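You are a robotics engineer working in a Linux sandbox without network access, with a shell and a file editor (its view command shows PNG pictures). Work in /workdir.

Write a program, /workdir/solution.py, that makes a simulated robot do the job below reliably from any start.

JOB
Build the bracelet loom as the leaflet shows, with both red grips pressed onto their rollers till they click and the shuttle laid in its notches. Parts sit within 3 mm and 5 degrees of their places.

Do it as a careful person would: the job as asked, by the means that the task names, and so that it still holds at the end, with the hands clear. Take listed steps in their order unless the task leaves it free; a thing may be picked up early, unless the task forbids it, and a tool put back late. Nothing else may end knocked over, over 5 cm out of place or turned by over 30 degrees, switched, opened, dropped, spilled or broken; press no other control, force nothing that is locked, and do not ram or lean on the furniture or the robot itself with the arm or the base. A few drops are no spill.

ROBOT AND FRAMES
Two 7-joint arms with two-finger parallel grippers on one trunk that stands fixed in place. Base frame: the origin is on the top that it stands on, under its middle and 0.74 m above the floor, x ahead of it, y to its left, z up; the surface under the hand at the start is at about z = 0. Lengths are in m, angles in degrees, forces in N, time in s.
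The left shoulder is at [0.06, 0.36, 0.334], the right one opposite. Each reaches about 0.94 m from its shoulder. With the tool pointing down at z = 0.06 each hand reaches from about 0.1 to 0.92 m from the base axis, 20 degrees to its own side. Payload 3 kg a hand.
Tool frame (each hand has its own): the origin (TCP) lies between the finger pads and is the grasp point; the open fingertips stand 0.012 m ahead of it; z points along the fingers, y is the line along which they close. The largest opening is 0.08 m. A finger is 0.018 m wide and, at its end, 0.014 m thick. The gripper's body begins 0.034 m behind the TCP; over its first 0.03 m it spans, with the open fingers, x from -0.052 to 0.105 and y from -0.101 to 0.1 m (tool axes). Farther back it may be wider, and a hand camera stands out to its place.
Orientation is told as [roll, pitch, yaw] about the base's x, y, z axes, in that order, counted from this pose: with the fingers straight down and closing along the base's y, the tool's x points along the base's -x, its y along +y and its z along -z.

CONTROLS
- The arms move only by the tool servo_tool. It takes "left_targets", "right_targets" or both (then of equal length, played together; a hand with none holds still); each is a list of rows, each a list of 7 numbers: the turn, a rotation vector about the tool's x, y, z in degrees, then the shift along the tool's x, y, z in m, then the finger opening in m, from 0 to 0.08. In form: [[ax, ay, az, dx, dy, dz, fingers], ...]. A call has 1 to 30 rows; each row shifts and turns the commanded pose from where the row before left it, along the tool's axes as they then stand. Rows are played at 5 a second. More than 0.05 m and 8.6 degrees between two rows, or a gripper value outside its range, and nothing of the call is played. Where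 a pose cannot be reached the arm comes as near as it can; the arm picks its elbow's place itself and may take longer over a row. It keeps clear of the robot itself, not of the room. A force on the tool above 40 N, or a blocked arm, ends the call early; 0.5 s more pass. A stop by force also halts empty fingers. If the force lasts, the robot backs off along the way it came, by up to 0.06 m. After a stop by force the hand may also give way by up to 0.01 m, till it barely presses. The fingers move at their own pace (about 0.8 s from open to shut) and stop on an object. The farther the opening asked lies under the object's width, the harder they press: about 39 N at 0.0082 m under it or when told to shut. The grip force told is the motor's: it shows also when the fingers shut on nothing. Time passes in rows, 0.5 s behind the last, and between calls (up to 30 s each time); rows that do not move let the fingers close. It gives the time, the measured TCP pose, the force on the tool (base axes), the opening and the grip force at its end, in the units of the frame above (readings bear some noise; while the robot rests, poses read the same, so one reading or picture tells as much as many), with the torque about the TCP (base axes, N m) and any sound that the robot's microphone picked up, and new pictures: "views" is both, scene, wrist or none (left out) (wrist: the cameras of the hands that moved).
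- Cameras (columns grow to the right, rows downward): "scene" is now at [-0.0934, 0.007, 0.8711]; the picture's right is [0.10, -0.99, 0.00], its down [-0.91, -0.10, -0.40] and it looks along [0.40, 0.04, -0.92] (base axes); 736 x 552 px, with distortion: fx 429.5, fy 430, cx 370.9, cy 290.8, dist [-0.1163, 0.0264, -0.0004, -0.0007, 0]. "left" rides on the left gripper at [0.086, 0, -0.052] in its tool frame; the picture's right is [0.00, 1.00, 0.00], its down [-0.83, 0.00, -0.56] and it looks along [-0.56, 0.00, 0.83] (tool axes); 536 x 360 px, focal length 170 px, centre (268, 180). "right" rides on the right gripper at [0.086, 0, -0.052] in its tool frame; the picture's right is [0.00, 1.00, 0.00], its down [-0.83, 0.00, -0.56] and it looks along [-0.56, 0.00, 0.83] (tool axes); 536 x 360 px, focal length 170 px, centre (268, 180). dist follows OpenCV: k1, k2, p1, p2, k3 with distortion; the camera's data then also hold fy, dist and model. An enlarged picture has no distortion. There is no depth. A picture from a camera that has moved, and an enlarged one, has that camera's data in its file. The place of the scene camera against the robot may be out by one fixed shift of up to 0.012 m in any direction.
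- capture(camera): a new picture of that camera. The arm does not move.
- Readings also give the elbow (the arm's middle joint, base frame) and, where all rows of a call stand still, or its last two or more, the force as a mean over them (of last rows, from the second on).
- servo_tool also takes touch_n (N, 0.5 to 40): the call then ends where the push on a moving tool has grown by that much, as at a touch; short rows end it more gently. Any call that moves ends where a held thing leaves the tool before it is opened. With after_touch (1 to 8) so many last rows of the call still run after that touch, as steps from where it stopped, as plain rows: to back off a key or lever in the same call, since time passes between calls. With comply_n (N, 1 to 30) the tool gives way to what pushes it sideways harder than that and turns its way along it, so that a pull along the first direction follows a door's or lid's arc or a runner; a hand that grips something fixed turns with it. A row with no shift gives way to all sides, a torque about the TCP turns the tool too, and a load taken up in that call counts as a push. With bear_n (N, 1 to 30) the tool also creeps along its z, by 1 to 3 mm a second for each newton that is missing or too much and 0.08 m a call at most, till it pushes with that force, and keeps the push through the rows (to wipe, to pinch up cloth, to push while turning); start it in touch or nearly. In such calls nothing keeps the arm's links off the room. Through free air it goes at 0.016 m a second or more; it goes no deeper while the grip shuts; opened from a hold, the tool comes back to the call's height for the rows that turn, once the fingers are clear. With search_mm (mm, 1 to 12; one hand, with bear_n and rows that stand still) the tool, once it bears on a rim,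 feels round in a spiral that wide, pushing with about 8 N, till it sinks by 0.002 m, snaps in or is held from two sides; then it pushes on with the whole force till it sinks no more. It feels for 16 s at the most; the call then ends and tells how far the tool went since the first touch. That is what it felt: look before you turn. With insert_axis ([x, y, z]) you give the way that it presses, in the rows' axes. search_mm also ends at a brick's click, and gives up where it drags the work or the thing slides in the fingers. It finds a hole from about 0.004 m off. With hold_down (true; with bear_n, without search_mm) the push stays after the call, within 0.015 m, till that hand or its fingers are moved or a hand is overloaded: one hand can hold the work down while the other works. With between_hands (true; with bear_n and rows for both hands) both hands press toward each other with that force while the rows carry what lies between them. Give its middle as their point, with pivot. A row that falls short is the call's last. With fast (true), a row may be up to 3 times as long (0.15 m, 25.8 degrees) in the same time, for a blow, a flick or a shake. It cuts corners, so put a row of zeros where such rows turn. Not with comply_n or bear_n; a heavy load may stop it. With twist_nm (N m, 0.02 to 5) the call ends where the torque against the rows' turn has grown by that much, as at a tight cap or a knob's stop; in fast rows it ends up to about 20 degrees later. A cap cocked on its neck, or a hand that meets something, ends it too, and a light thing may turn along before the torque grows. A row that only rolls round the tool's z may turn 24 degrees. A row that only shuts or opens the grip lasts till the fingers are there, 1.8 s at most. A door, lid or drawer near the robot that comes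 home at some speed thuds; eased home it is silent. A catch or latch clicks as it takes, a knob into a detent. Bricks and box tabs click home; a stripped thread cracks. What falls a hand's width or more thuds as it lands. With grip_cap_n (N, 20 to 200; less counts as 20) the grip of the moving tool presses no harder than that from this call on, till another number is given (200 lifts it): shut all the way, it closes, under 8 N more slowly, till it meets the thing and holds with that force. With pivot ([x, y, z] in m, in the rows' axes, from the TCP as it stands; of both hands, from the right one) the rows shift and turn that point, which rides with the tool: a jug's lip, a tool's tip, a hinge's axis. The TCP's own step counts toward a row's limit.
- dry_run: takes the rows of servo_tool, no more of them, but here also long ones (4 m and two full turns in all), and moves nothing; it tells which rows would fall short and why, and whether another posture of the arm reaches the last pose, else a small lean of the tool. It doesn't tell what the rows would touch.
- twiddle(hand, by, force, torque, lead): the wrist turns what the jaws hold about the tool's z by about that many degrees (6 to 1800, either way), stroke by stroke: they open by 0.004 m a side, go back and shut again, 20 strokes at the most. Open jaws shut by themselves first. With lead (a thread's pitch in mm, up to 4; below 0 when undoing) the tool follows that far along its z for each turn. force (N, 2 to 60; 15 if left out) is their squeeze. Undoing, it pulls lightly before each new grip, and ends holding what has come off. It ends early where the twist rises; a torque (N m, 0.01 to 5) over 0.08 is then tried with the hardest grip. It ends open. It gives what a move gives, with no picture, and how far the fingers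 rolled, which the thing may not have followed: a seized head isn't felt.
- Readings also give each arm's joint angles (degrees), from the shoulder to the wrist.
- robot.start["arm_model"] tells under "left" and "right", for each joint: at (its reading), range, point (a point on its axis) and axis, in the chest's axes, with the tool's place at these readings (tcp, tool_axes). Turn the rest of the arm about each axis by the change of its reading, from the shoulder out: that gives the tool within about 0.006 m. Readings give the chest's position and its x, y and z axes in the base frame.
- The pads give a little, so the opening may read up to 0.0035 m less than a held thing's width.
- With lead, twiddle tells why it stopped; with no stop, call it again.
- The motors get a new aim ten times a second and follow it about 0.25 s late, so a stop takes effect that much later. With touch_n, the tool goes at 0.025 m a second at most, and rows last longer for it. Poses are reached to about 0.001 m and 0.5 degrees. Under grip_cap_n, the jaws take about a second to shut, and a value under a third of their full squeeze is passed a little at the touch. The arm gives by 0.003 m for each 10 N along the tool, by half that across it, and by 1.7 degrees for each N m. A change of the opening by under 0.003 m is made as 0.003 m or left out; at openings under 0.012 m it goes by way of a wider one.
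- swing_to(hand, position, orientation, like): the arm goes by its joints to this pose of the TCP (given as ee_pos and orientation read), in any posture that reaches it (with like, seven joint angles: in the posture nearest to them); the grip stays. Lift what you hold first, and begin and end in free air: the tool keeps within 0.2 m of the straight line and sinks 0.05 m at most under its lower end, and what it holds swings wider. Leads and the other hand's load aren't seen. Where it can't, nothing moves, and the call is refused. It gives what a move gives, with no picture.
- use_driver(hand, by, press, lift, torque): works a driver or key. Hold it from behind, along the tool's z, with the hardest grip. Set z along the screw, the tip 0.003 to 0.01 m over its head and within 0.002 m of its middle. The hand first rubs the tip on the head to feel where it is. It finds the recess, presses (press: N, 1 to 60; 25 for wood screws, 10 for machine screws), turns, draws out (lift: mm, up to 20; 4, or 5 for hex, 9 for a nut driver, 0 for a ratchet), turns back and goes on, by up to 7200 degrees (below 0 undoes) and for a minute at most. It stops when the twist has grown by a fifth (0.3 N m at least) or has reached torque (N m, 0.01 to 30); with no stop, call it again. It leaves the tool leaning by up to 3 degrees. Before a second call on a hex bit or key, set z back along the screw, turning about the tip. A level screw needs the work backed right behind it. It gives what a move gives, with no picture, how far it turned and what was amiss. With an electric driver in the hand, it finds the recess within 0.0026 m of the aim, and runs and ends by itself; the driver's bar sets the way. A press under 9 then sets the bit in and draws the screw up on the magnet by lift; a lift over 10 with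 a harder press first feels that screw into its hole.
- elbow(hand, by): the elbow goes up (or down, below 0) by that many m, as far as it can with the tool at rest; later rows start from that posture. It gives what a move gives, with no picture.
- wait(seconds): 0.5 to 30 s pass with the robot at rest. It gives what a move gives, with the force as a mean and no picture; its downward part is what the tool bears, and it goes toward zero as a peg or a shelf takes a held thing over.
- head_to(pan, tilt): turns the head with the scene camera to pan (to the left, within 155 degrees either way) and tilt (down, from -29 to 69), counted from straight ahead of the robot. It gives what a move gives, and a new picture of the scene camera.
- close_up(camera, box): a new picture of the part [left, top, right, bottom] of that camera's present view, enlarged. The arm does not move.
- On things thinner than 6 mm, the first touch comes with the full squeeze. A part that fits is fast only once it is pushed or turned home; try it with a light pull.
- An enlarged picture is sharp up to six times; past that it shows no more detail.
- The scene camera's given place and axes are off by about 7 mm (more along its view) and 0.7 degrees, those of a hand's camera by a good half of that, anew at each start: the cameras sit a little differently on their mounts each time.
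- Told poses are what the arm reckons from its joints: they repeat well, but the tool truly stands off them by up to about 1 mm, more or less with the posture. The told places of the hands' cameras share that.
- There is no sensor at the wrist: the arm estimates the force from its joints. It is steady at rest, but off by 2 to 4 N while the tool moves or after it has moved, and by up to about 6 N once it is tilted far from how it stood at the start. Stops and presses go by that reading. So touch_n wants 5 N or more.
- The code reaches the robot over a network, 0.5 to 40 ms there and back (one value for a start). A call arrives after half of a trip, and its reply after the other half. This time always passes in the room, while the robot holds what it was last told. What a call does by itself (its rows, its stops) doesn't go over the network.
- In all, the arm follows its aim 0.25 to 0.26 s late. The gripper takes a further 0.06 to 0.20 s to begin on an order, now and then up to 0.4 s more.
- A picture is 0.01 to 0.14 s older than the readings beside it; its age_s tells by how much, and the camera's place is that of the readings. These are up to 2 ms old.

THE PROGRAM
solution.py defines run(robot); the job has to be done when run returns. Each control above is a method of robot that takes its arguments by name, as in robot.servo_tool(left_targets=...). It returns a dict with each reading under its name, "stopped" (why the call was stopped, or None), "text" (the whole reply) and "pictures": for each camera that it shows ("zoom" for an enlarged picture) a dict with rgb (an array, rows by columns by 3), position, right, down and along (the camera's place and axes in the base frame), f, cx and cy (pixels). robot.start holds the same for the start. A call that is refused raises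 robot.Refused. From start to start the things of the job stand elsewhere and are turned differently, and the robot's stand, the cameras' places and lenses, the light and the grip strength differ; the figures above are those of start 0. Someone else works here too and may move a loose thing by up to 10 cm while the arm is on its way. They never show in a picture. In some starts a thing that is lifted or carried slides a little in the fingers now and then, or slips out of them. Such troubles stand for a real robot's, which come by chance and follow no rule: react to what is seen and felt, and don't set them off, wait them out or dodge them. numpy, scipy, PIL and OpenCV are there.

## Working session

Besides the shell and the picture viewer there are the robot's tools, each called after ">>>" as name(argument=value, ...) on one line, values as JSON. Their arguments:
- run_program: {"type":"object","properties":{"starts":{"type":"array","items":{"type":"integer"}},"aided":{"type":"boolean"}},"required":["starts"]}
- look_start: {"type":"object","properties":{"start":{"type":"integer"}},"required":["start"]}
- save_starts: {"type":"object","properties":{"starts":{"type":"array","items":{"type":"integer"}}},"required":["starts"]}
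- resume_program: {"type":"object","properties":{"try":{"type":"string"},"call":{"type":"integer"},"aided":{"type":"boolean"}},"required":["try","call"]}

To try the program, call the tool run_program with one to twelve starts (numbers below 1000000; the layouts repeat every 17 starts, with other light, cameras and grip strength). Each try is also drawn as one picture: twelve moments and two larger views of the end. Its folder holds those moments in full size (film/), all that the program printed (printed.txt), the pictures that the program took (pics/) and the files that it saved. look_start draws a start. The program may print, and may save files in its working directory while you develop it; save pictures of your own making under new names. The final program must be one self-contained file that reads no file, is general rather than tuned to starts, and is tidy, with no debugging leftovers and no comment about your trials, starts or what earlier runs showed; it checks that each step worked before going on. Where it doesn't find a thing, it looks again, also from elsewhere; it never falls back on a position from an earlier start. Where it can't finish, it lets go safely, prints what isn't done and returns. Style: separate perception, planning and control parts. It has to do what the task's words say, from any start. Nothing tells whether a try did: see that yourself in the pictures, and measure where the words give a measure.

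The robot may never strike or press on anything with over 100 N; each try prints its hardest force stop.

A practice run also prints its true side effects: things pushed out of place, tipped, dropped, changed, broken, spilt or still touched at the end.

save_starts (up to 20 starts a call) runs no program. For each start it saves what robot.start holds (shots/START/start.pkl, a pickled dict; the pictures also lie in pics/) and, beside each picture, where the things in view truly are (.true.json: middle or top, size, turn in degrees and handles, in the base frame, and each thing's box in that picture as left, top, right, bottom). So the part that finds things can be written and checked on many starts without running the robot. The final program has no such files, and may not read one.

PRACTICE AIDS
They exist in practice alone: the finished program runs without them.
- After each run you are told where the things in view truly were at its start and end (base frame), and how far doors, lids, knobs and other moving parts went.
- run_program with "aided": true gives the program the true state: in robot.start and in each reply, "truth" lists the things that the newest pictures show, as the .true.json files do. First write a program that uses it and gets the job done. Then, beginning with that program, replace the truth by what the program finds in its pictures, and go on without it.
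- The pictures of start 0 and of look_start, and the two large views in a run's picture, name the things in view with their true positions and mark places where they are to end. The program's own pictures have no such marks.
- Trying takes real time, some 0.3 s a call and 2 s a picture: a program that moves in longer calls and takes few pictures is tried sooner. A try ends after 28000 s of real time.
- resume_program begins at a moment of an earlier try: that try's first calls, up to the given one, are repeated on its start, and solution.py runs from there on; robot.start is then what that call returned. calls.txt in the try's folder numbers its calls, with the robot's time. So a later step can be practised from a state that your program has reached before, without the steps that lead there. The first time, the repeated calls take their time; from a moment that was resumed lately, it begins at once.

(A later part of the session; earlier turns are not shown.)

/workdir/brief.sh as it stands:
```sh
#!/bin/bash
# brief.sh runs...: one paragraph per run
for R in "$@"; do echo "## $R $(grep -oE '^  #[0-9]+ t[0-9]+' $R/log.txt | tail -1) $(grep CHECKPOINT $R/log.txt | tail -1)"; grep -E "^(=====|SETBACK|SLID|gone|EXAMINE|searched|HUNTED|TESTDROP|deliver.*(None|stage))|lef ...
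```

>>> run_program(starts=[11,15,4,9,10,12], aided=true)

```text
start 11: the program ran to its end; ended at 1017 s after 738 calls; force stops 0; side effects: none; picture: runs/028_start11/film.png
truly, at the start (base frame, m): loom base middle [0.325, 0.01, 0.011], turned 144.0 degrees; loom side middle [0.367, 0.366, 0.04], turned -102.0 degrees; warp roller middle [0.372, -0.325, 0.013], turned -99.0 degrees; warp comb middle [0.33, -0.217, 0.022], turned -91.0 degrees; loom side middle [0.43, 0.353, 0.04], turned -102.0 degrees; warp roller middle [0.32, -0.431, 0.013], turned -124.0 degrees; warp comb middle [0.38, -0.218, 0.022], turned -91.0 degrees; heddle middle [0.435, -0.22, 0.042], turned -91.0 degrees; shuttle middle [0.315, 0.183, 0.009], turned -4.0 degrees; roller grip middle [0.227, -0.326, 0.011], turned -165.0 degrees; roller grip middle [0.24, -0.199, 0.011], turned -48.0 degrees; leaflet middle [0.609, -0.055, 0.133], turned -91.0 degrees; parts rest middle [0.383, -0.219, 0.009], turned -91.0 degrees; parts rest middle [0.399, 0.36, 0.014], turned -102.0 degrees
truly, at the end (base frame, m): loom base middle [0.325, 0.01, 0.011], turned 144.0 degrees; loom side middle [0.299, -0.027, 0.044], turned -36.0 degrees; warp roller middle [0.406, -0.059, 0.057], turned -36.0 degrees; warp comb middle [0.273, 0.048, 0.074], turned -126.0 degrees; loom side middle [0.352, 0.046, 0.044], turned -36.0 degrees; warp roller middle [0.235, 0.065, 0.057], turned -36.0 degrees; warp comb middle [0.378, -0.029, 0.074], turned -126.0 degrees; heddle middle [0.311, 0.02, 0.066], turned 54.0 degrees; shuttle middle [0.345, -0.006, 0.074], turned -126.0 degrees; roller grip middle [0.373, -0.104, 0.057], turned -36.0 degrees; roller grip middle [0.202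, 0.02, 0.057], turned 144.0 degrees; parts rest middle [0.401, 0.359, 0.014], turned -103.0 degrees
The loom is built.

start 15: the program ran to its end; ended at 1272 s after 791 calls; force stops 0; side effects: none; picture: runs/028_start15/film.png
truly, at the start (base frame, m): loom base middle [0.288, -0.049, 0.011], turned -15.0 degrees; loom side middle [0.36, 0.303, 0.04], turned -80.0 degrees; warp roller middle [0.484, -0.389, 0.013], turned -68.0 degrees; warp comb middle [0.381, -0.264, 0.022], turned -90.0 degrees; loom side middle [0.424, 0.314, 0.04], turned -80.0 degrees; warp roller middle [0.299, -0.515, 0.013], turned -98.0 degrees; warp comb middle [0.431, -0.264, 0.022], turned -90.0 degrees; heddle middle [0.486, -0.264, 0.042], turned -90.0 degrees; shuttle middle [0.261, 0.224, 0.009], turned -108.0 degrees; roller grip middle [0.208, -0.275, 0.011], turned 77.0 degrees; roller grip middle [0.286, -0.253, 0.011], turned -47.0 degrees; leaflet middle [0.622, -0.036, 0.133], turned -90.0 degrees; parts rest middle [0.434, -0.264, 0.009], turned -90.0 degrees; parts rest middle [0.392, 0.308, 0.014], turned -80.0 degrees
truly, at the end (base frame, m): loom base middle [0.288, -0.049, 0.011], turned -15.0 degrees; loom side middle [0.299, -0.006, 0.044], turned 165.0 degrees; warp roller middle [0.189, -0.014, 0.057], turned 165.0 degrees; warp comb middle [0.351, -0.066, 0.074], turned -105.0 degrees; loom side middle [0.276, -0.093, 0.044], turned 165.0 degrees; warp roller middle [0.391, -0.07, 0.057], turned 165.0 degrees; warp comb middle [0.315, -0.218, 0.003], turned -1.0 degrees; heddle middle [0.348, -0.383, 0.042], turned -90.0 degrees; shuttle middle [0.261, 0.224, 0.009], turned -108.0 degrees; roller grip middle [0.203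, 0.04, 0.057], turned -15.0 degrees; roller grip middle [0.405, -0.015, 0.057], turned 165.0 degrees; parts rest middle [0.392, 0.308, 0.014], turned -80.0 degrees; parts rest middle [0.295, -0.386, 0.009], turned -90.0 degrees
Not done: the right comb is not fitted; the heddle is not fi

start 4: the program ran to its end; ended at 1630 s after 1039 calls; force stops 0; side effects: none; picture: runs/028_start4/film.png
truly, at the start (base frame, m): loom base middle [0.212, -0.138, 0.011], turned -173.0 degrees; loom side middle [0.341, 0.204, 0.04], turned -90.0 degrees; warp roller middle [0.38, -0.419, 0.013], turned -95.0 degrees; warp comb middle [0.33, -0.312, 0.022], turned -96.0 degrees; loom side middle [0.406, 0.204, 0.04], turned -90.0 degrees; warp roller middle [0.31, -0.503, 0.013], turned -123.0 degrees; warp comb middle [0.379, -0.317, 0.022], turned -96.0 degrees; heddle middle [0.434, -0.324, 0.042], turned -96.0 degrees; shuttle middle [0.159, 0.071, 0.009], turned -119.0 degrees; roller grip middle [0.398, -0.086, 0.011], turned 97.0 degrees; roller grip middle [0.24, -0.291, 0.011], turned -142.0 degrees; leaflet middle [0.58, -0.026, 0.133], turned -89.0 degrees; parts rest middle [0.382, -0.318, 0.009], turned -96.0 degrees; parts rest middle [0.374, 0.204, 0.014], turned -90.0 degrees
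truly, at the end (base frame, m): loom base middle [0.243, -0.118, 0.011], turned -153.0 degrees; loom side middle [0.264, -0.158, 0.044], turned 27.0 degrees; warp roller middle [0.34, -0.076, 0.057], turned 27.0 degrees; warp comb middle [0.301, -0.088, 0.074], turned -63.0 degrees; loom side middle [0.223, -0.078, 0.044], turned 27.0 degrees; warp roller middle [0.153, -0.171, 0.057], turned 27.0 degrees; warp comb middle [0.186, -0.147, 0.074], turned -63.0 degrees; heddle middle [0.227, -0.125, 0.066], turned 117.0 degrees; shuttle middle [0.266, -0.106, 0.074], turned -63.0 degrees; roller grip middle [0.179, -0.222, 0.057], turned -153.0 degrees; roller grip middle [0.366, -0.126, 0.057], turned 27.0 degrees; parts rest middle [0.383, -0.318, 0.009], turned -97.0 degrees
The loom is built.

start 9: the program ran to its end; ended at 880 s after 567 calls; force stops 0; side effects: loom knob on the floor; picture: runs/028_start9/film.png
truly, at the start (base frame, m): loom base middle [0.21, -0.017, 0.011], turned 53.0 degrees; loom side middle [0.245, 0.312, 0.04], turned -87.0 degrees; warp roller middle [0.251, -0.38, 0.013], turned -89.0 degrees; warp comb middle [0.293, -0.26, 0.022], turned -72.0 degrees; loom side middle [0.31, 0.315, 0.04], turned -87.0 degrees; warp roller middle [0.439, -0.362, 0.013], turned -71.0 degrees; warp comb middle [0.341, -0.245, 0.022], turned -72.0 degrees; heddle middle [0.393, -0.228, 0.042], turned -72.0 degrees; shuttle middle [0.149, 0.237, 0.009], turned 76.0 degrees; roller grip middle [0.165, -0.301, 0.011], turned 163.0 degrees; roller grip middle [0.361, -0.499, 0.011], turned -10.0 degrees; leaflet middle [0.55, -0.037, 0.133], turned -91.0 degrees; parts rest middle [0.343, -0.244, 0.009], turned -72.0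 degrees
truly, at the end (base frame, m): loom base middle [0.253, -0.013, 0.011], turned 75.0 degrees; loom side middle [0.296, -0.024, 0.044], turned 76.0 degrees; warp roller middle [0.234, -0.117, 0.057], turned 75.0 degrees; warp comb middle [0.293, -0.26, 0.022], turned -72.0 degrees; loom side middle [0.209, -0.001, 0.044], turned 75.0 degrees; warp roller middle [0.286, 0.088, 0.057], turned 75.0 degrees; warp comb middle [0.341, -0.245, 0.022], turned -72.0 degrees; heddle middle [0.393, -0.228, 0.042], turned -72.0 degrees; shuttle middle [0.149, 0.237, 0.009], turned 76.0 degrees; roller grip middle [0.288, -0.131, 0.057], turned 75.0 degrees; parts rest middle [0.277, 0.314, 0.014], turned -87.0 degrees
Not done: the right grip is not fitted; the left comb is not

start 10: the program ran to its end; ended at 1248 s after 815 calls; force stops 0; side effects: none; picture: runs/028_start10/film.png
truly, at the start (base frame, m): loom base middle [0.222, -0.03, 0.011], turned 19.0 degrees; loom side middle [0.352, 0.233, 0.04], turned -98.0 degrees; warp roller middle [0.239, -0.307, 0.013], turned -96.0 degrees; warp comb middle [0.424, -0.225, 0.022], turned -116.0 degrees; loom side middle [0.416, 0.225, 0.04], turned -98.0 degrees; warp roller middle [0.272, -0.406, 0.013], turned -112.0 degrees; warp comb middle [0.469, -0.247, 0.022], turned -116.0 degrees; heddle middle [0.518, -0.271, 0.042], turned -116.0 degrees; shuttle middle [0.251, 0.308, 0.009], turned -102.0 degrees; roller grip middle [0.436, -0.087, 0.011], turned 58.0 degrees; roller grip middle [0.36, -0.553, 0.011], turned -114.0 degrees; leaflet middle [0.613, 0.066, 0.133], turned -92.0 degrees; parts rest middle [0.471, -0.248, 0.009], turned -116.0 degrees; parts rest middle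 [0.384, 0.229, 0.014], turned -98.0 degrees
truly, at the end (base frame, m): loom base middle [0.26, -0.046, 0.011], turned 40.0 degrees; loom side middle [0.231, -0.012, 0.044], turned 40.0 degrees; warp roller middle [0.185, -0.12, 0.057], turned 40.0 degrees; warp comb middle [0.211, -0.089, 0.074], turned -50.0 degrees; loom side middle [0.29, -0.081, 0.044], turned 40.0 degrees; warp roller middle [0.345, 0.016, 0.057], turned 40.0 degrees; warp comb middle [0.31, -0.004, 0.074], turned -50.0 degrees; heddle middle [0.247, -0.058, 0.066], turned -50.0 degrees; shuttle middle [0.545, 0.39, 0.01], turned -127.0 degrees; roller grip middle [0.222, -0.163, 0.057], turned -140.0 degrees; roller grip middle [0.381, -0.027, 0.057], turned 40.0 degrees
Not done: the shuttle is not fitted

start 12: the program ran to its end; ended at 1069 s after 712 calls; force stops 0; side effects: none; picture: runs/028_start12/film.png
truly, at the start (base frame, m): loom base middle [0.201, -0.113, 0.011], turned -179.0 degrees; loom side middle [0.378, 0.152, 0.04], turned -87.0 degrees; warp roller middle [0.446, -0.524, 0.013], turned -76.0 degrees; warp comb middle [0.248, -0.436, 0.022], turned -71.0 degrees; loom side middle [0.442, 0.156, 0.04], turned -87.0 degrees; warp roller middle [0.293, -0.61, 0.013], turned -97.0 degrees; warp comb middle [0.296, -0.42, 0.022], turned -71.0 degrees; heddle middle [0.348, -0.402, 0.042], turned -71.0 degrees; shuttle middle [0.25, 0.267, 0.009], turned -16.0 degrees; roller grip middle [0.206, -0.251, 0.011], turned 71.0 degrees; roller grip middle [0.406, -0.156, 0.011], turned -34.0 degrees; leaflet middle [0.617, -0.134, 0.133], turned -86.0 degrees; parts rest middle [0.298, -0.419, 0.009], turned -71.0 degrees; parts rest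 middle [0.41, 0.154, 0.014], turned -87.0 degrees
truly, at the end (base frame, m): loom base middle [0.242, -0.115, 0.011], turned 159.0 degrees; loom side middle [0.258, -0.073, 0.044], turned -21.0 degrees; warp roller middle [0.141, -0.083, 0.057], turned 160.0 degrees; warp comb middle [0.248, -0.436, 0.022], turned -71.0 degrees; loom side middle [0.226, -0.157, 0.044], turned -21.0 degrees; warp roller middle [0.337, -0.159, 0.057], turned -21.0 degrees; warp comb middle [0.296, -0.42, 0.022], turned -71.0 degrees; heddle middle [0.348, -0.402, 0.042], turned -71.0 degrees; shuttle middle [0.25, 0.267, 0.009], turned -16.0 degrees; roller grip middle [0.317, -0.212, 0.057], turned 159.0 degrees; roller grip middle [0.121, -0.138, 0.057], turned -20.0 degrees; parts rest middle [0.298, -0.419, 0.009], turned -71.0 degrees
Not done: the left comb is not fitted; the right comb is not
```

```bash
cd /workdir; ./brief.sh runs/028_*
```

```text
## runs/028_start10   #815 t1247 CHECKPOINT 809 cpu 298
front side L 0.4;back side R 0.6;TESTDROP;HUNTED side 4 0.75 [0.7 0.2 0. ] z0.04 tilt0;back side R 0.6;slide;L roller L 1.2;R roller R 3.3 lean 15;R grip R 5.8 lean 45;EXAMINE R roller 0.9 [-0.73 -0.13 -0.27 11.89 0.03 0.11];squeeze R grip 0.9;L grip L 7.1 lean 45;SLID;squeeze L grip 3.3;L comb L 1.9;R comb R 2.2;TESTDROP;HUNTED comb 4 0.67 [0.4 0.2 0.1] z0.074 tilt0;heddle L 0.8;TESTDROP;HUNTED heddle 2 0.16 [ -194.7 -1011.2 -25.2] z0.004 tilt90;HUNTED heddle 4 0.81 [-0.2 -0.4 -0. ] z0.004 tilt90;heddle L 10.0;handover 6.6;SLID;! heddle has slid in the fingers;handover 6.2;shuttle R 4.0;! R hand was stopped: out of reach;shuttle R 4.9;TESTDROP;HUNTED shuttle 2 0.78 [-0.1 -0.5 0.4] z0.01 tilt45;drag shuttle R 1.3 [ 12. -99. 0.];HUNTED shuttle 2 0.75 [ 0.2 -1.1 0.4] z0.009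 tilt0;shuttle L 13.3 lean 30;stage;shuttle L 1.3;DROP#738;HUNTED shuttle 4 0.83 [ 0.3 -0.2 -0.8] z0.01 tilt45;drag shuttle L 0.0 [ -3. -25. 0.];HUNTED shuttle 4 0.83 [ 0.6 0.3 -1.6] z0.01 tilt45;drag shuttle L 0.0 [ 20. -15. 0.];HUNTED shuttle 4 0.84 [-0.2 -0.5 -1. ] z0.01 tilt45;drag shuttle L 0.0 [25. -3. 0.];
## runs/028_start11   #738 t1017 CHECKPOINT 724 cpu 192
back side L 0.1;front side R 1.2 lean 15;TESTDROP;HUNTED side 4 0.67 [-0. 0.3 -0.1] z0.021 tilt117;drag side L 1.2 [-48. -14. 0.];HUNTED side 4 0.67 [-0.3 0.5 3. ] z0.009 tilt95;front side L 10.5;handover 4.6;R roller L 1.2;L roller R 2.1 lean 15;TESTDROP;HUNTED roller 4 0.81 [ 0.4 -0.5 0. ] z0.013 tilt90;L roller L 1.9;R grip L 7.1 lean 35;squeeze R grip 0.9;L grip R 10.1 lean 55;squeeze L grip 1.4;L comb L 2.1;R comb R 2.2;heddle R 0.2;TESTDROP;HUNTED heddle 2 0.15 [-161. 586.7 -25. ] z0.022 tilt76;HUNTED heddle 4 0.94 [-0.4 -0.4 0.6] z0.022 tilt76;heddle R 8.1 lean 14;handover 5.5;shuttle L 3.5;
## runs/028_start12   #688 t1047 CHECKPOINT 711 cpu 315
HUNTED comb 2 0.66 [ 0.6 0.5 -6.1] z0.022 tilt0;clear grip L True;stage;front side L 0.4;back side L 0.4;TESTDROP;HUNTED side 4 0.7 [ 0.9 -0.3 -6. ] z0.034 tilt0;back side L 0.4;clear grip R True;stage;TESTDROP;HUNTED grip 4 0.75 [-0.2 -0.5 0.5] z0.011 tilt180;slide;R roller R 0.4;L roller R 10.2;stage;TESTDROP;HUNTED roller 4 0.78 [0.7 0.5 0.5] z0.025 tilt73;drag roller R 0.0 [-37. 93. 0.];gone grip;HUNTED roller 4 0.72 [ 0.6 0.4 -0. ] z0.013 tilt90;HUNTED grip 4 0.66 [ 0. -1.2 -0.4] z0.016 tilt90;drag roller R 0.1 [-10. 100. 0.];HUNTED roller 4 0.77 [ 0.8 0.7 -0. ] z0.013 tilt90;drag roller R 0.1 [-42. -91. 0.];HUNTED roller 4 0.72 [ 0.5 1. -0. ] z0.013 tilt90;L roller L 11.6 lean 15;stage;L roller L 4.4 lean 15;R grip L 0.6;squeeze R grip 1.9;L grip L 2.8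;2x ! arms have no clear way;stage;L grip L 4.2;3x ! arms have no clear way;stage;L grip L 9.5 lean 15;8x ! hands cannot get at the L grip;
## runs/028_start15   #791 t1272 CHECKPOINT 759 cpu 239
back side L 0.2;front side R 0.6;L roller R 2.4 lean 15;R roller R 2.8;TESTDROP;HUNTED roller 4 0.77 [ 1.8 1. -0. ] z0.013 tilt90;R roller R 2.4;L grip R 6.1 lean 35;squeeze L grip 0.8;R grip R 6.0 lean 45;squeeze R grip 2.8;L comb R 2.0;R comb R 2.3;TESTDROP;HUNTED comb 4 0.73 [0.5 0.5 6. ] z0.009 tilt90;drag comb L 2.5 [ -1. -100. 0.];gone heddle;HUNTED comb 4 0.24 [0.4 0.3 6. ] z0.009 tilt90;HUNTED heddle 2 0.1 [ -24.8 -1073.4 0. ] z0.042 tilt0;HUNTED heddle 4 0.8 [0. 0.5 0. ] z0.042 tilt0;HUNTED comb 4 0.78 [0.6 0.1 6. ] z0.009 tilt90;drag comb R 2.1 [ -2. -100. 0.];gone heddle;HUNTED comb 2 0.57 [0.6 1.1 6. ] z0.009 tilt90;HUNTED heddle 2 0.1 [ -29.8 -1154.4 0.9] z0.042 tilt0;HUNTED heddle 2 0.79 [0.1 0.7 0. ] z0.042 tilt0;drag comb R 2.0 [-51. -86. 0.];gone heddle;HUNTED comb 2 0.57 [0.2 1.2 6. ] z0.009 tilt90;HUNTED heddle 2 0.11 [ -85.1 -1216.9 -29.6] z0.042 tilt0;HUNTED heddle 2 0.76 [ 0.4 -0.3 0. ] z0.042 tilt0;drag comb R 2.4 [ 2. 100. 0.];gone heddle;HUNTED comb 2 0.21 [0.7 2. 6. ] z0.009 tilt90;HUNTED heddle 2 0.11 [ -86.7 -1152.5 -9.6] z0.042 tilt0;HUNTED heddle 2 0.77 [ 0. -0.3 0. ] z0.042 tilt0;HUNTED comb 2 0.28 [ 5.1 -3.8 -13. ] z0.009 tilt90;HUNTED comb 2 0.51 [ 0.9 -0.8 -4.7] z0.009 tilt90;drag comb L 2.8 [-85. 52. 0.];gone heddle;HUNTED comb 4 0.7 [-0.3 -0.7 6. ] z0.009 tilt90;HUNTED heddle 2 0.08 [ -182.2 -1113.1 21.6] z0.042 tilt0;HUNTED heddle 4 0.88 [0.4 0.1 0. ] z0.042 tilt0;drag comb L 1.9 [ 0. 100. 0.];HUNTED comb 4 0.81 [0.2 0.1 3. ] z0.006 tilt90;R comb L 10.2;SLID;handover 7.2;! comb has slid in the fingers;
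## runs/028_start4   #1039 t1629 CHECKPOINT 1025 cpu 337
clear grip L True;stage;back side L 0.3;front side L 0.9 lean 15;DROP#144;HUNTED side 4 0.67 [-0.5 -0.3 -6. ] z0.034 tilt0;front side L 0.4;SLID;slide;R roller R 1.0;L roller R 10.7 lean 15;stage;TESTDROP;HUNTED roller 4 0.81 [-0.8 1. -0. ] z0.013 tilt90;L roller L 2.1;SLID;! roller has slid in the fingers or its place has moved;R grip R 8.4 lean 35;squeeze R grip 1.0;L grip L 11.9 lean 55;2x ! L hand was stopped: out of reach;stage;L grip L 8.2 lean 15;squeeze L grip 4.4;L comb L 2.4;! R hand was stopped: out of reach;L comb L 4.5;TESTDROP;HUNTED comb 4 0.82 [-0.3 0.3 0.4] z0.014 tilt113;drag comb R 0.4 [-32. -95. 0.];HUNTED comb 2 0.82 [-0. 0.2 -0. ] z0.003 tilt90;L comb R 12.3;handover 7.7;heddle L 1.5 lean 15;SLID;TESTDROP;HUNTED heddle 2 0.11 [-275.2 -861.5 72. ] z0.076 tilt58;HUNTED heddle 4 0.87 [-0. -0.3 0.7] z0.076 tilt58;heddle R 3.3 lean 28;shuttle R 2.8;TESTDROP;HUNTED shuttle 4 0.72 [-0.7 0.3 0.4] z0.009 tilt0;shuttle L 2.5;searched 4.16;searched 4.26;! shuttle does not go in;searched 8.49;! shuttle does not go in;searched 8.35;! shuttle does not go in;SLID;searched 1.75;EXAMINE shuttle 0.86 [ 2.81 -5.53 5.24 -21.06 -0.32 -0.56];! shuttle is not in its seat;shuttle L 5.5 lean 21;
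## runs/028_start9   #567 t879 CHECKPOINT 565 cpu 209
front side R 0.6;TESTDROP;HUNTED side 4 0.44 [ 0.3 0. -0. ] z0.006 tilt90;HUNTED side 4 0.47 [ 0. -0.2 -0. ] z0.006 tilt90;front side R 2.7;back side L 11.6;handover 9.4;searched -0.43;slide;R roller R 2.5;L roller L 2.8 lean 15;L grip R 6.0 lean 55;squeeze L grip 1.8;R grip L 11.9 lean 55;! L hand was stopped: out of reach;R grip R 12.9 lean 55;stage;TESTDROP;6x ! part that is due is not found;
```

```bash
cd /workdir; ls; wc -l dev/p[0-9]*.py dev/z*.py; cat mk.sh brief.sh ctx.sh; cat dev/sub.py
```

```text
brief.sh
ctx.sh
dev
emb.py
last.sh
mk.sh
mont.py
old
pics
runs
sheet.sh
shots
solution.py
start0
   189 dev/p0_geometry.py
   209 dev/p1_models.py
    99 dev/p1b_robot.py
   488 dev/p2_perception.py
   235 dev/p2b_world.py
   681 dev/p3_planning.py
   687 dev/p4_control.py
   227 dev/p5_job.py
    79 dev/zdebug.py
    26 dev/zdrop.py
  2920 total
#!/bin/bash
# mk.sh [extra files]: dev build
cd /workdir; cat $(python -c "import glob;print(' '.join(sorted(glob.glob('dev/p[0-9]*.py'))))") "$@" > solution.py; python -c "import ast;ast.parse(open('solution.py').read())"; wc -l solution.py
#!/bin/bash
# brief.sh runs...: one paragraph per run
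for R in "$@"; do echo "## $R $(grep -oE '^  #[0-9]+ t[0-9]+' $R/log.txt | tail -1) $(grep CHECKPOINT $R/log.txt | tail -1)"; grep -E "^(=====|SETBACK|SLID|gone|EXAMINE|searched|HUNTED|TESTDROP|deliver.*(None|stage))|left the tool" $R/log.txt | grep -vE "SETBACK (test drop|.*left the tool)" | sed -E 's/===== //; s/.*(#[0-9]+) .*left the tool.*/DROP\1/; s/ lean 0//; s/ +/ /g; s/(searched [-0-9.]+).*/\1/; s/^(HUNTED [^[]*)\[[^]]*\] \[[^]]*\] (TRUEMISS )?/\1/; s/^(TESTDROP).*/\1/; s/SETBACK the/!/; s/SETBACK/!/; s/deliver [a-z]+ [a-z]+ \(([0-9.]+), .lean., None.*/handover \1/; s/deliver [a-z]+ [a-z]+ \(([0-9.]+).*stage.*/stage/; s/deliver .* None/letgo/; s/left/L/g; s/right/R/g' | cut -c1-${W:-80} | uniq -c | sed -E 's/^ +1 //; s/^ +([0-9]+) /\1x /' | tr '\n' ';'; echo; done
#!/bin/bash
# ctx.sh run pattern before after [nth]
X=${X-"|^  #[0-9]+ t.* g [-0-9.]+ (dq[0-9]+)? *$"}
grep -vE "^found|^squeeze|INSPECT.*scene|^awk|^track (side|roller|comb|heddle)|^scene loom|scene$|^CHECK$X" runs/$1/log.txt | sed -E 's/np.float64//g; s/array//g; s/ +/ /g; s/\[ /[/g; s/, / /g; s/ \]/]/g' > /tmp/ctx.txt
n=$(grep -nE "$2" /tmp/ctx.txt | sed -n "${5:-1}p" | cut -d: -f1); sed -n "$((n-$3)),$((n+$4))p" /tmp/ctx.txt | cut -c1-${W:-200}
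def sub(p,*pairs):
    import glob
    p,=glob.glob('/workdir/dev/'+p+'*.py'); s=open(p).read()
    for a,b in zip(pairs[::2],pairs[1::2]):
        assert s.count(a)==1,(p,a,s.count(a))
        s=s.replace(a,b)
    open(p,'w').write(s)
def block(p,start,end,new):
    import glob
    p,=glob.glob('/workdir/dev/'+p+'*.py'); s=open(p).read()
    assert s.count(start)==1,(start,s.count(start))
    i=s.index(start); j=s.index(end,i+1) if end else len(s)
    open(p,'w').write(s[:i]+new+s[j:])
```

```bash
cd /workdir; cat dev/p5_job.py
```

```text
# ======================================================================================
# The job
# ======================================================================================

PATIENCE = 12


class Builder:
    """Works through the leaflet, always doing what is due by what it last saw."""

    def __init__(self, robot):
        self.rig, self.world = Rig(robot), World()
        self.arms = Arms(self.rig, self.world)
        self.eyes = Lookout(self.rig, self.arms, self.world)
        self.hands = Hands(self.rig, self.arms, self.eyes, self.world)
        self.site, self.slides = None, 0

    def get_bearings(self):
        if not self.world.base:
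            for hand in HANDS:
                self.arms.rise(hand, 0.36)
            self.arms.park()
            self.eyes.calibrate()
        self.eyes.anchor_scene_camera()
        self.eyes.take_stock()

    def choose_site(self):
        world = self.world
        small = [part for part in world.loose() if not part.kind.rest]
        things = world.solids(world.base, *small, *world.loose(SIDE))
        sites = list(plan_sites(things, [(part.shape, part.local) for part in small], world.base.local))
        for site in sites:
            for grip, seat in zip(world.loose(GRIP), seats_of(GRIP)):
                rooms = rooms_among(things + loom_solids(site.end, seats_before(seat)))
                route = plan_route(rooms, all_holds(rooms, GRIP, grip.local), seat, site.end)
                site.cost += (route.cost if route else DEAD_END_COST) / 2
        self.site = cheapest(sites)
        log("sites", [(round(site.cost, 1), tw(inverse(site.start) @ site.end)) for site in sites])
        world.base.local = self.site.start

    def set_aside(self, rooms, kind, holds):
        seat = seats_of(kind)[0]
        loom = loom_solids(self.site.end, seats_before(seat))
        onward = all_holds(rooms_among(loom), kind, self.site.end @ seat.pose, seat.entry(self.site.end))
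        return plan_staging(rooms, kind, holds, onward, loom)

    def deliver(self, hand, seats):
        """Brings the part in a hand a step nearer to one of the seats, or else sets it aside."""
        world, rooms, kind = self.world, self.arms.rooms(), self.world.held(hand).kind
        holds = [Hold(hand, world.grasp(hand), None, 0)] if self.eyes.measure_hold(hand) else []
        route = cheapest(plan_route(rooms, holds, seat, world.base.local) for seat in seats if seat.kind is kind)
        route = route or self.set_aside(rooms, kind, holds)
        log("deliver", kind.name, hand, route and (round(float(route.cost), 1), "lean", round(lean(route.place.tool)) if route.place else None, "stage" * (route.stage is not None)))
        if not route:
            self.hands.let_go(hand)
        elif route.handover:
            self.hands.hand_over(hand, route.handover)
        elif route.stage is not None:
            self.hands.put_down(hand, route.place, route.stage)
        else:
            self.hands.insert(hand, route.seat, route.place)

    def draw_out(self, parts):
        """Draws one of some parts that cannot be gripped into the open."""
        for part in parts:
            plan = plan_drag(self.arms.rooms(part), part.kind, part.local)
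            if plan:
                log("===== drag", part.kind.name, plan.hand, round(plan.cost, 1), (plan.stroke * 1000).round())
                return self.hands.drag(part, plan)
        raise Setback("the part that is due cannot be got at" if parts else "the part that is due is not found")

    def fit_next(self, seats, parts):
        """Takes the part that suits one of the seats best, bearing in mind what is then left."""
        world, kind, routes = self.world, seats[0].kind, {}
        for part in parts:
            rooms = self.arms.rooms(part)
            holds = all_holds(rooms, kind, part.local)
            routes |= {(part, seat): plan_route(rooms, holds, seat, world.base.local) for seat in seats}

        def cost_with_rest(pair):
            rest = [route.cost if route else 2 * DEAD_END_COST
                    for other, route in routes.items() if not set(other) & set(pair)]
            return routes[pair].cost + 0.9 * min(rest, default=0)

        if not any(routes.values()):
            return self.clear_away(*parts)
        part, seat = min((pair for pair in routes if routes[pair]), key=cost_with_rest)
        hold = routes[part, seat].first
        log("=====", seat.name, hold.hand, round(routes[part, seat].cost, 1), "lean", round(lean(hold.station.tool)))
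        self.hands.take(part, hold)
        self.deliver(hold.hand, [seat])

    def awkward_part(self):
        """A small part that would be hard to get at once the loom has grown beside it, or None."""
        world = self.world
        for part in (part for part in world.loose() if not part.kind.rest):
            seats = seats_of(part.kind)
            built_in = [other for seat in seats_before(seats[0]) for other in world.loose(seat.kind)]
            then = world.solids(part, world.base, *built_in) + loom_solids(self.site.end, seats_before(seats[-1]))
            now, later = (taking_cost(things, part.kind, part.local) for things in (world.solids(part), then))
            log("awkward", part.kind.name, round(now, 1), round(later, 1))
            if later > now + REGRASP_COST:
                return part
        return None

    def clear_away(self, *parts):
        """Brings one of some parts out to a free spot, or failing that at least a little way."""
        for part in parts:
            rooms = self.arms.rooms(part)
            holds = all_holds(rooms, part.kind, part.local)
            if holds:
                route = self.set_aside(rooms, part.kind, holds)
                hold = route.first if route else cheapest(holds)
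                log("===== clear", part.kind.name, hold.hand, bool(route))
                self.hands.take(part, hold)
                return self.deliver(hold.hand, [])
        self.draw_out(parts)

    def slide_loom(self):
        world, end, options = self.world, self.site.end, []
        for part in world.loose():
            if not part.kind.rest and in_the_way([(part.shape, part.local)], world.base.local, end):
                return self.clear_away(part)
        rooms = self.arms.rooms(world.base, *world.seated())
        for side in world.seated(SIDE):
            route = plan_carry(rooms, SIDE, all_holds(rooms, SIDE, side.pose()), end @ side.local)
            options += [(route, side)] if route else []
        log("===== slide")
        self.slides += 1
        if options:
            route, side = min(options, key=lambda option: option[0].cost)
            self.hands.slide_loom(side, route, end)

    def press_home(self, grip):
        seat = self.world.base.local @ grip.seat.pose
        plan = next(plan_squeezes(self.arms.rooms(), grip.pose(), seat), None)
        if not plan:
            raise Setback(f"the hands cannot get at the {grip.seat.name}")
        log("===== squeeze", grip.seat.name, round(plan.cost, 1))
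        self.hands.squeeze(grip, plan)

    def check_all(self):
        """Looks the finished loom over from several sides."""
        world = self.world
        views = self.eyes.views_of(padded(BASE.shape, moved(world.base.local, 0.04 * UP), 0.04), (0, 0))
        self.arms.park()
        for part in world.seated():
            self.eyes.inspect(part, views)

    def advance(self):
        """Does the next thing that is due; returns False when nothing is left."""
        world = self.world
        if not self.site:
            self.get_bearings()
        self.eyes.survey()
        if not self.site or not world.seated() and separation(world.base.local, self.site.start)[0] > 0.01:
            self.choose_site()
        checkpoint(self)
        holders = [hand for hand in HANDS if world.held(hand)]
        waiting = [part for part in world.seated() if part.awaits_click()]
        seats, fallen = world.due_seats(), world.fallen_on_loom()
        due = world.loose(seats[0].kind) if seats else []
        off_site = SLIDE / 3 < separation(world.base.local, self.site.end)[0] < 1.3 * SLIDE
        if holders:
            self.deliver(holders[0], seats)
        elif waiting:
            self.press_home(waiting[0])
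        elif not seats:
            self.check_all()
            return False
        elif set(fallen) & set(due):
            self.fit_next(seats, set(fallen) & set(due))
        elif fallen:
            self.clear_away(*fallen)
        elif not world.seated() and (part := self.awkward_part()):
            self.clear_away(part)
        elif seats[0].kind is ROLLER and off_site and self.slides < 3:
            self.slide_loom()
        else:
            self.fit_next(seats, world.uppermost(due))
        return True

    def recover(self):
        """Gets the hands clear after a setback."""
        rig, world = self.rig, self.world
        rig.rest()
        for hand in HANDS:
            if self.hands.is_empty(hand):
                if world.held(hand):
                    world.forget(world.held(hand))
            elif not world.held(hand) and rig.finger_aims[hand] == 0:
                rig.fingers(hand, min(WIDEST, rig.opening(hand) + 0.012))
            self.arms.rise(hand, 0.16, touch_n=2 * TOUCH)

    def give_up(self):
        world = self.world
        for hand in filter(world.held, HANDS):
            with contextlib.suppress(Setback):
                self.hands.let_go(hand)
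        with contextlib.suppress(Setback):
            self.arms.park()
        undone = [f"the {seat.name} is not fitted" for seat in world.open_seats()]
        undone += [f"the {part.seat.name} has not clicked" for part in world.seated() if part.awaits_click()]
        print("Not done:", "; ".join(undone) or "the finished loom could not be checked")

    def build(self):
        """Goes on until the loom is built or many steps in a row have brought it no further."""
        furthest, patience = 0, PATIENCE
        while patience:
            try:
                if not self.advance():
                    print("The loom is built.")
                    return
            except Setback as setback:
                print(f"Setback: {setback}")
                log("SETBACK", setback)
                with contextlib.suppress(Setback):
                    self.recover()
            done = sum(1 + part.clicked for part in self.world.seated())
            furthest, patience = max(furthest, done), PATIENCE if done > furthest else patience - 1
        self.give_up()


def run(robot):
    Builder(robot).build()
```

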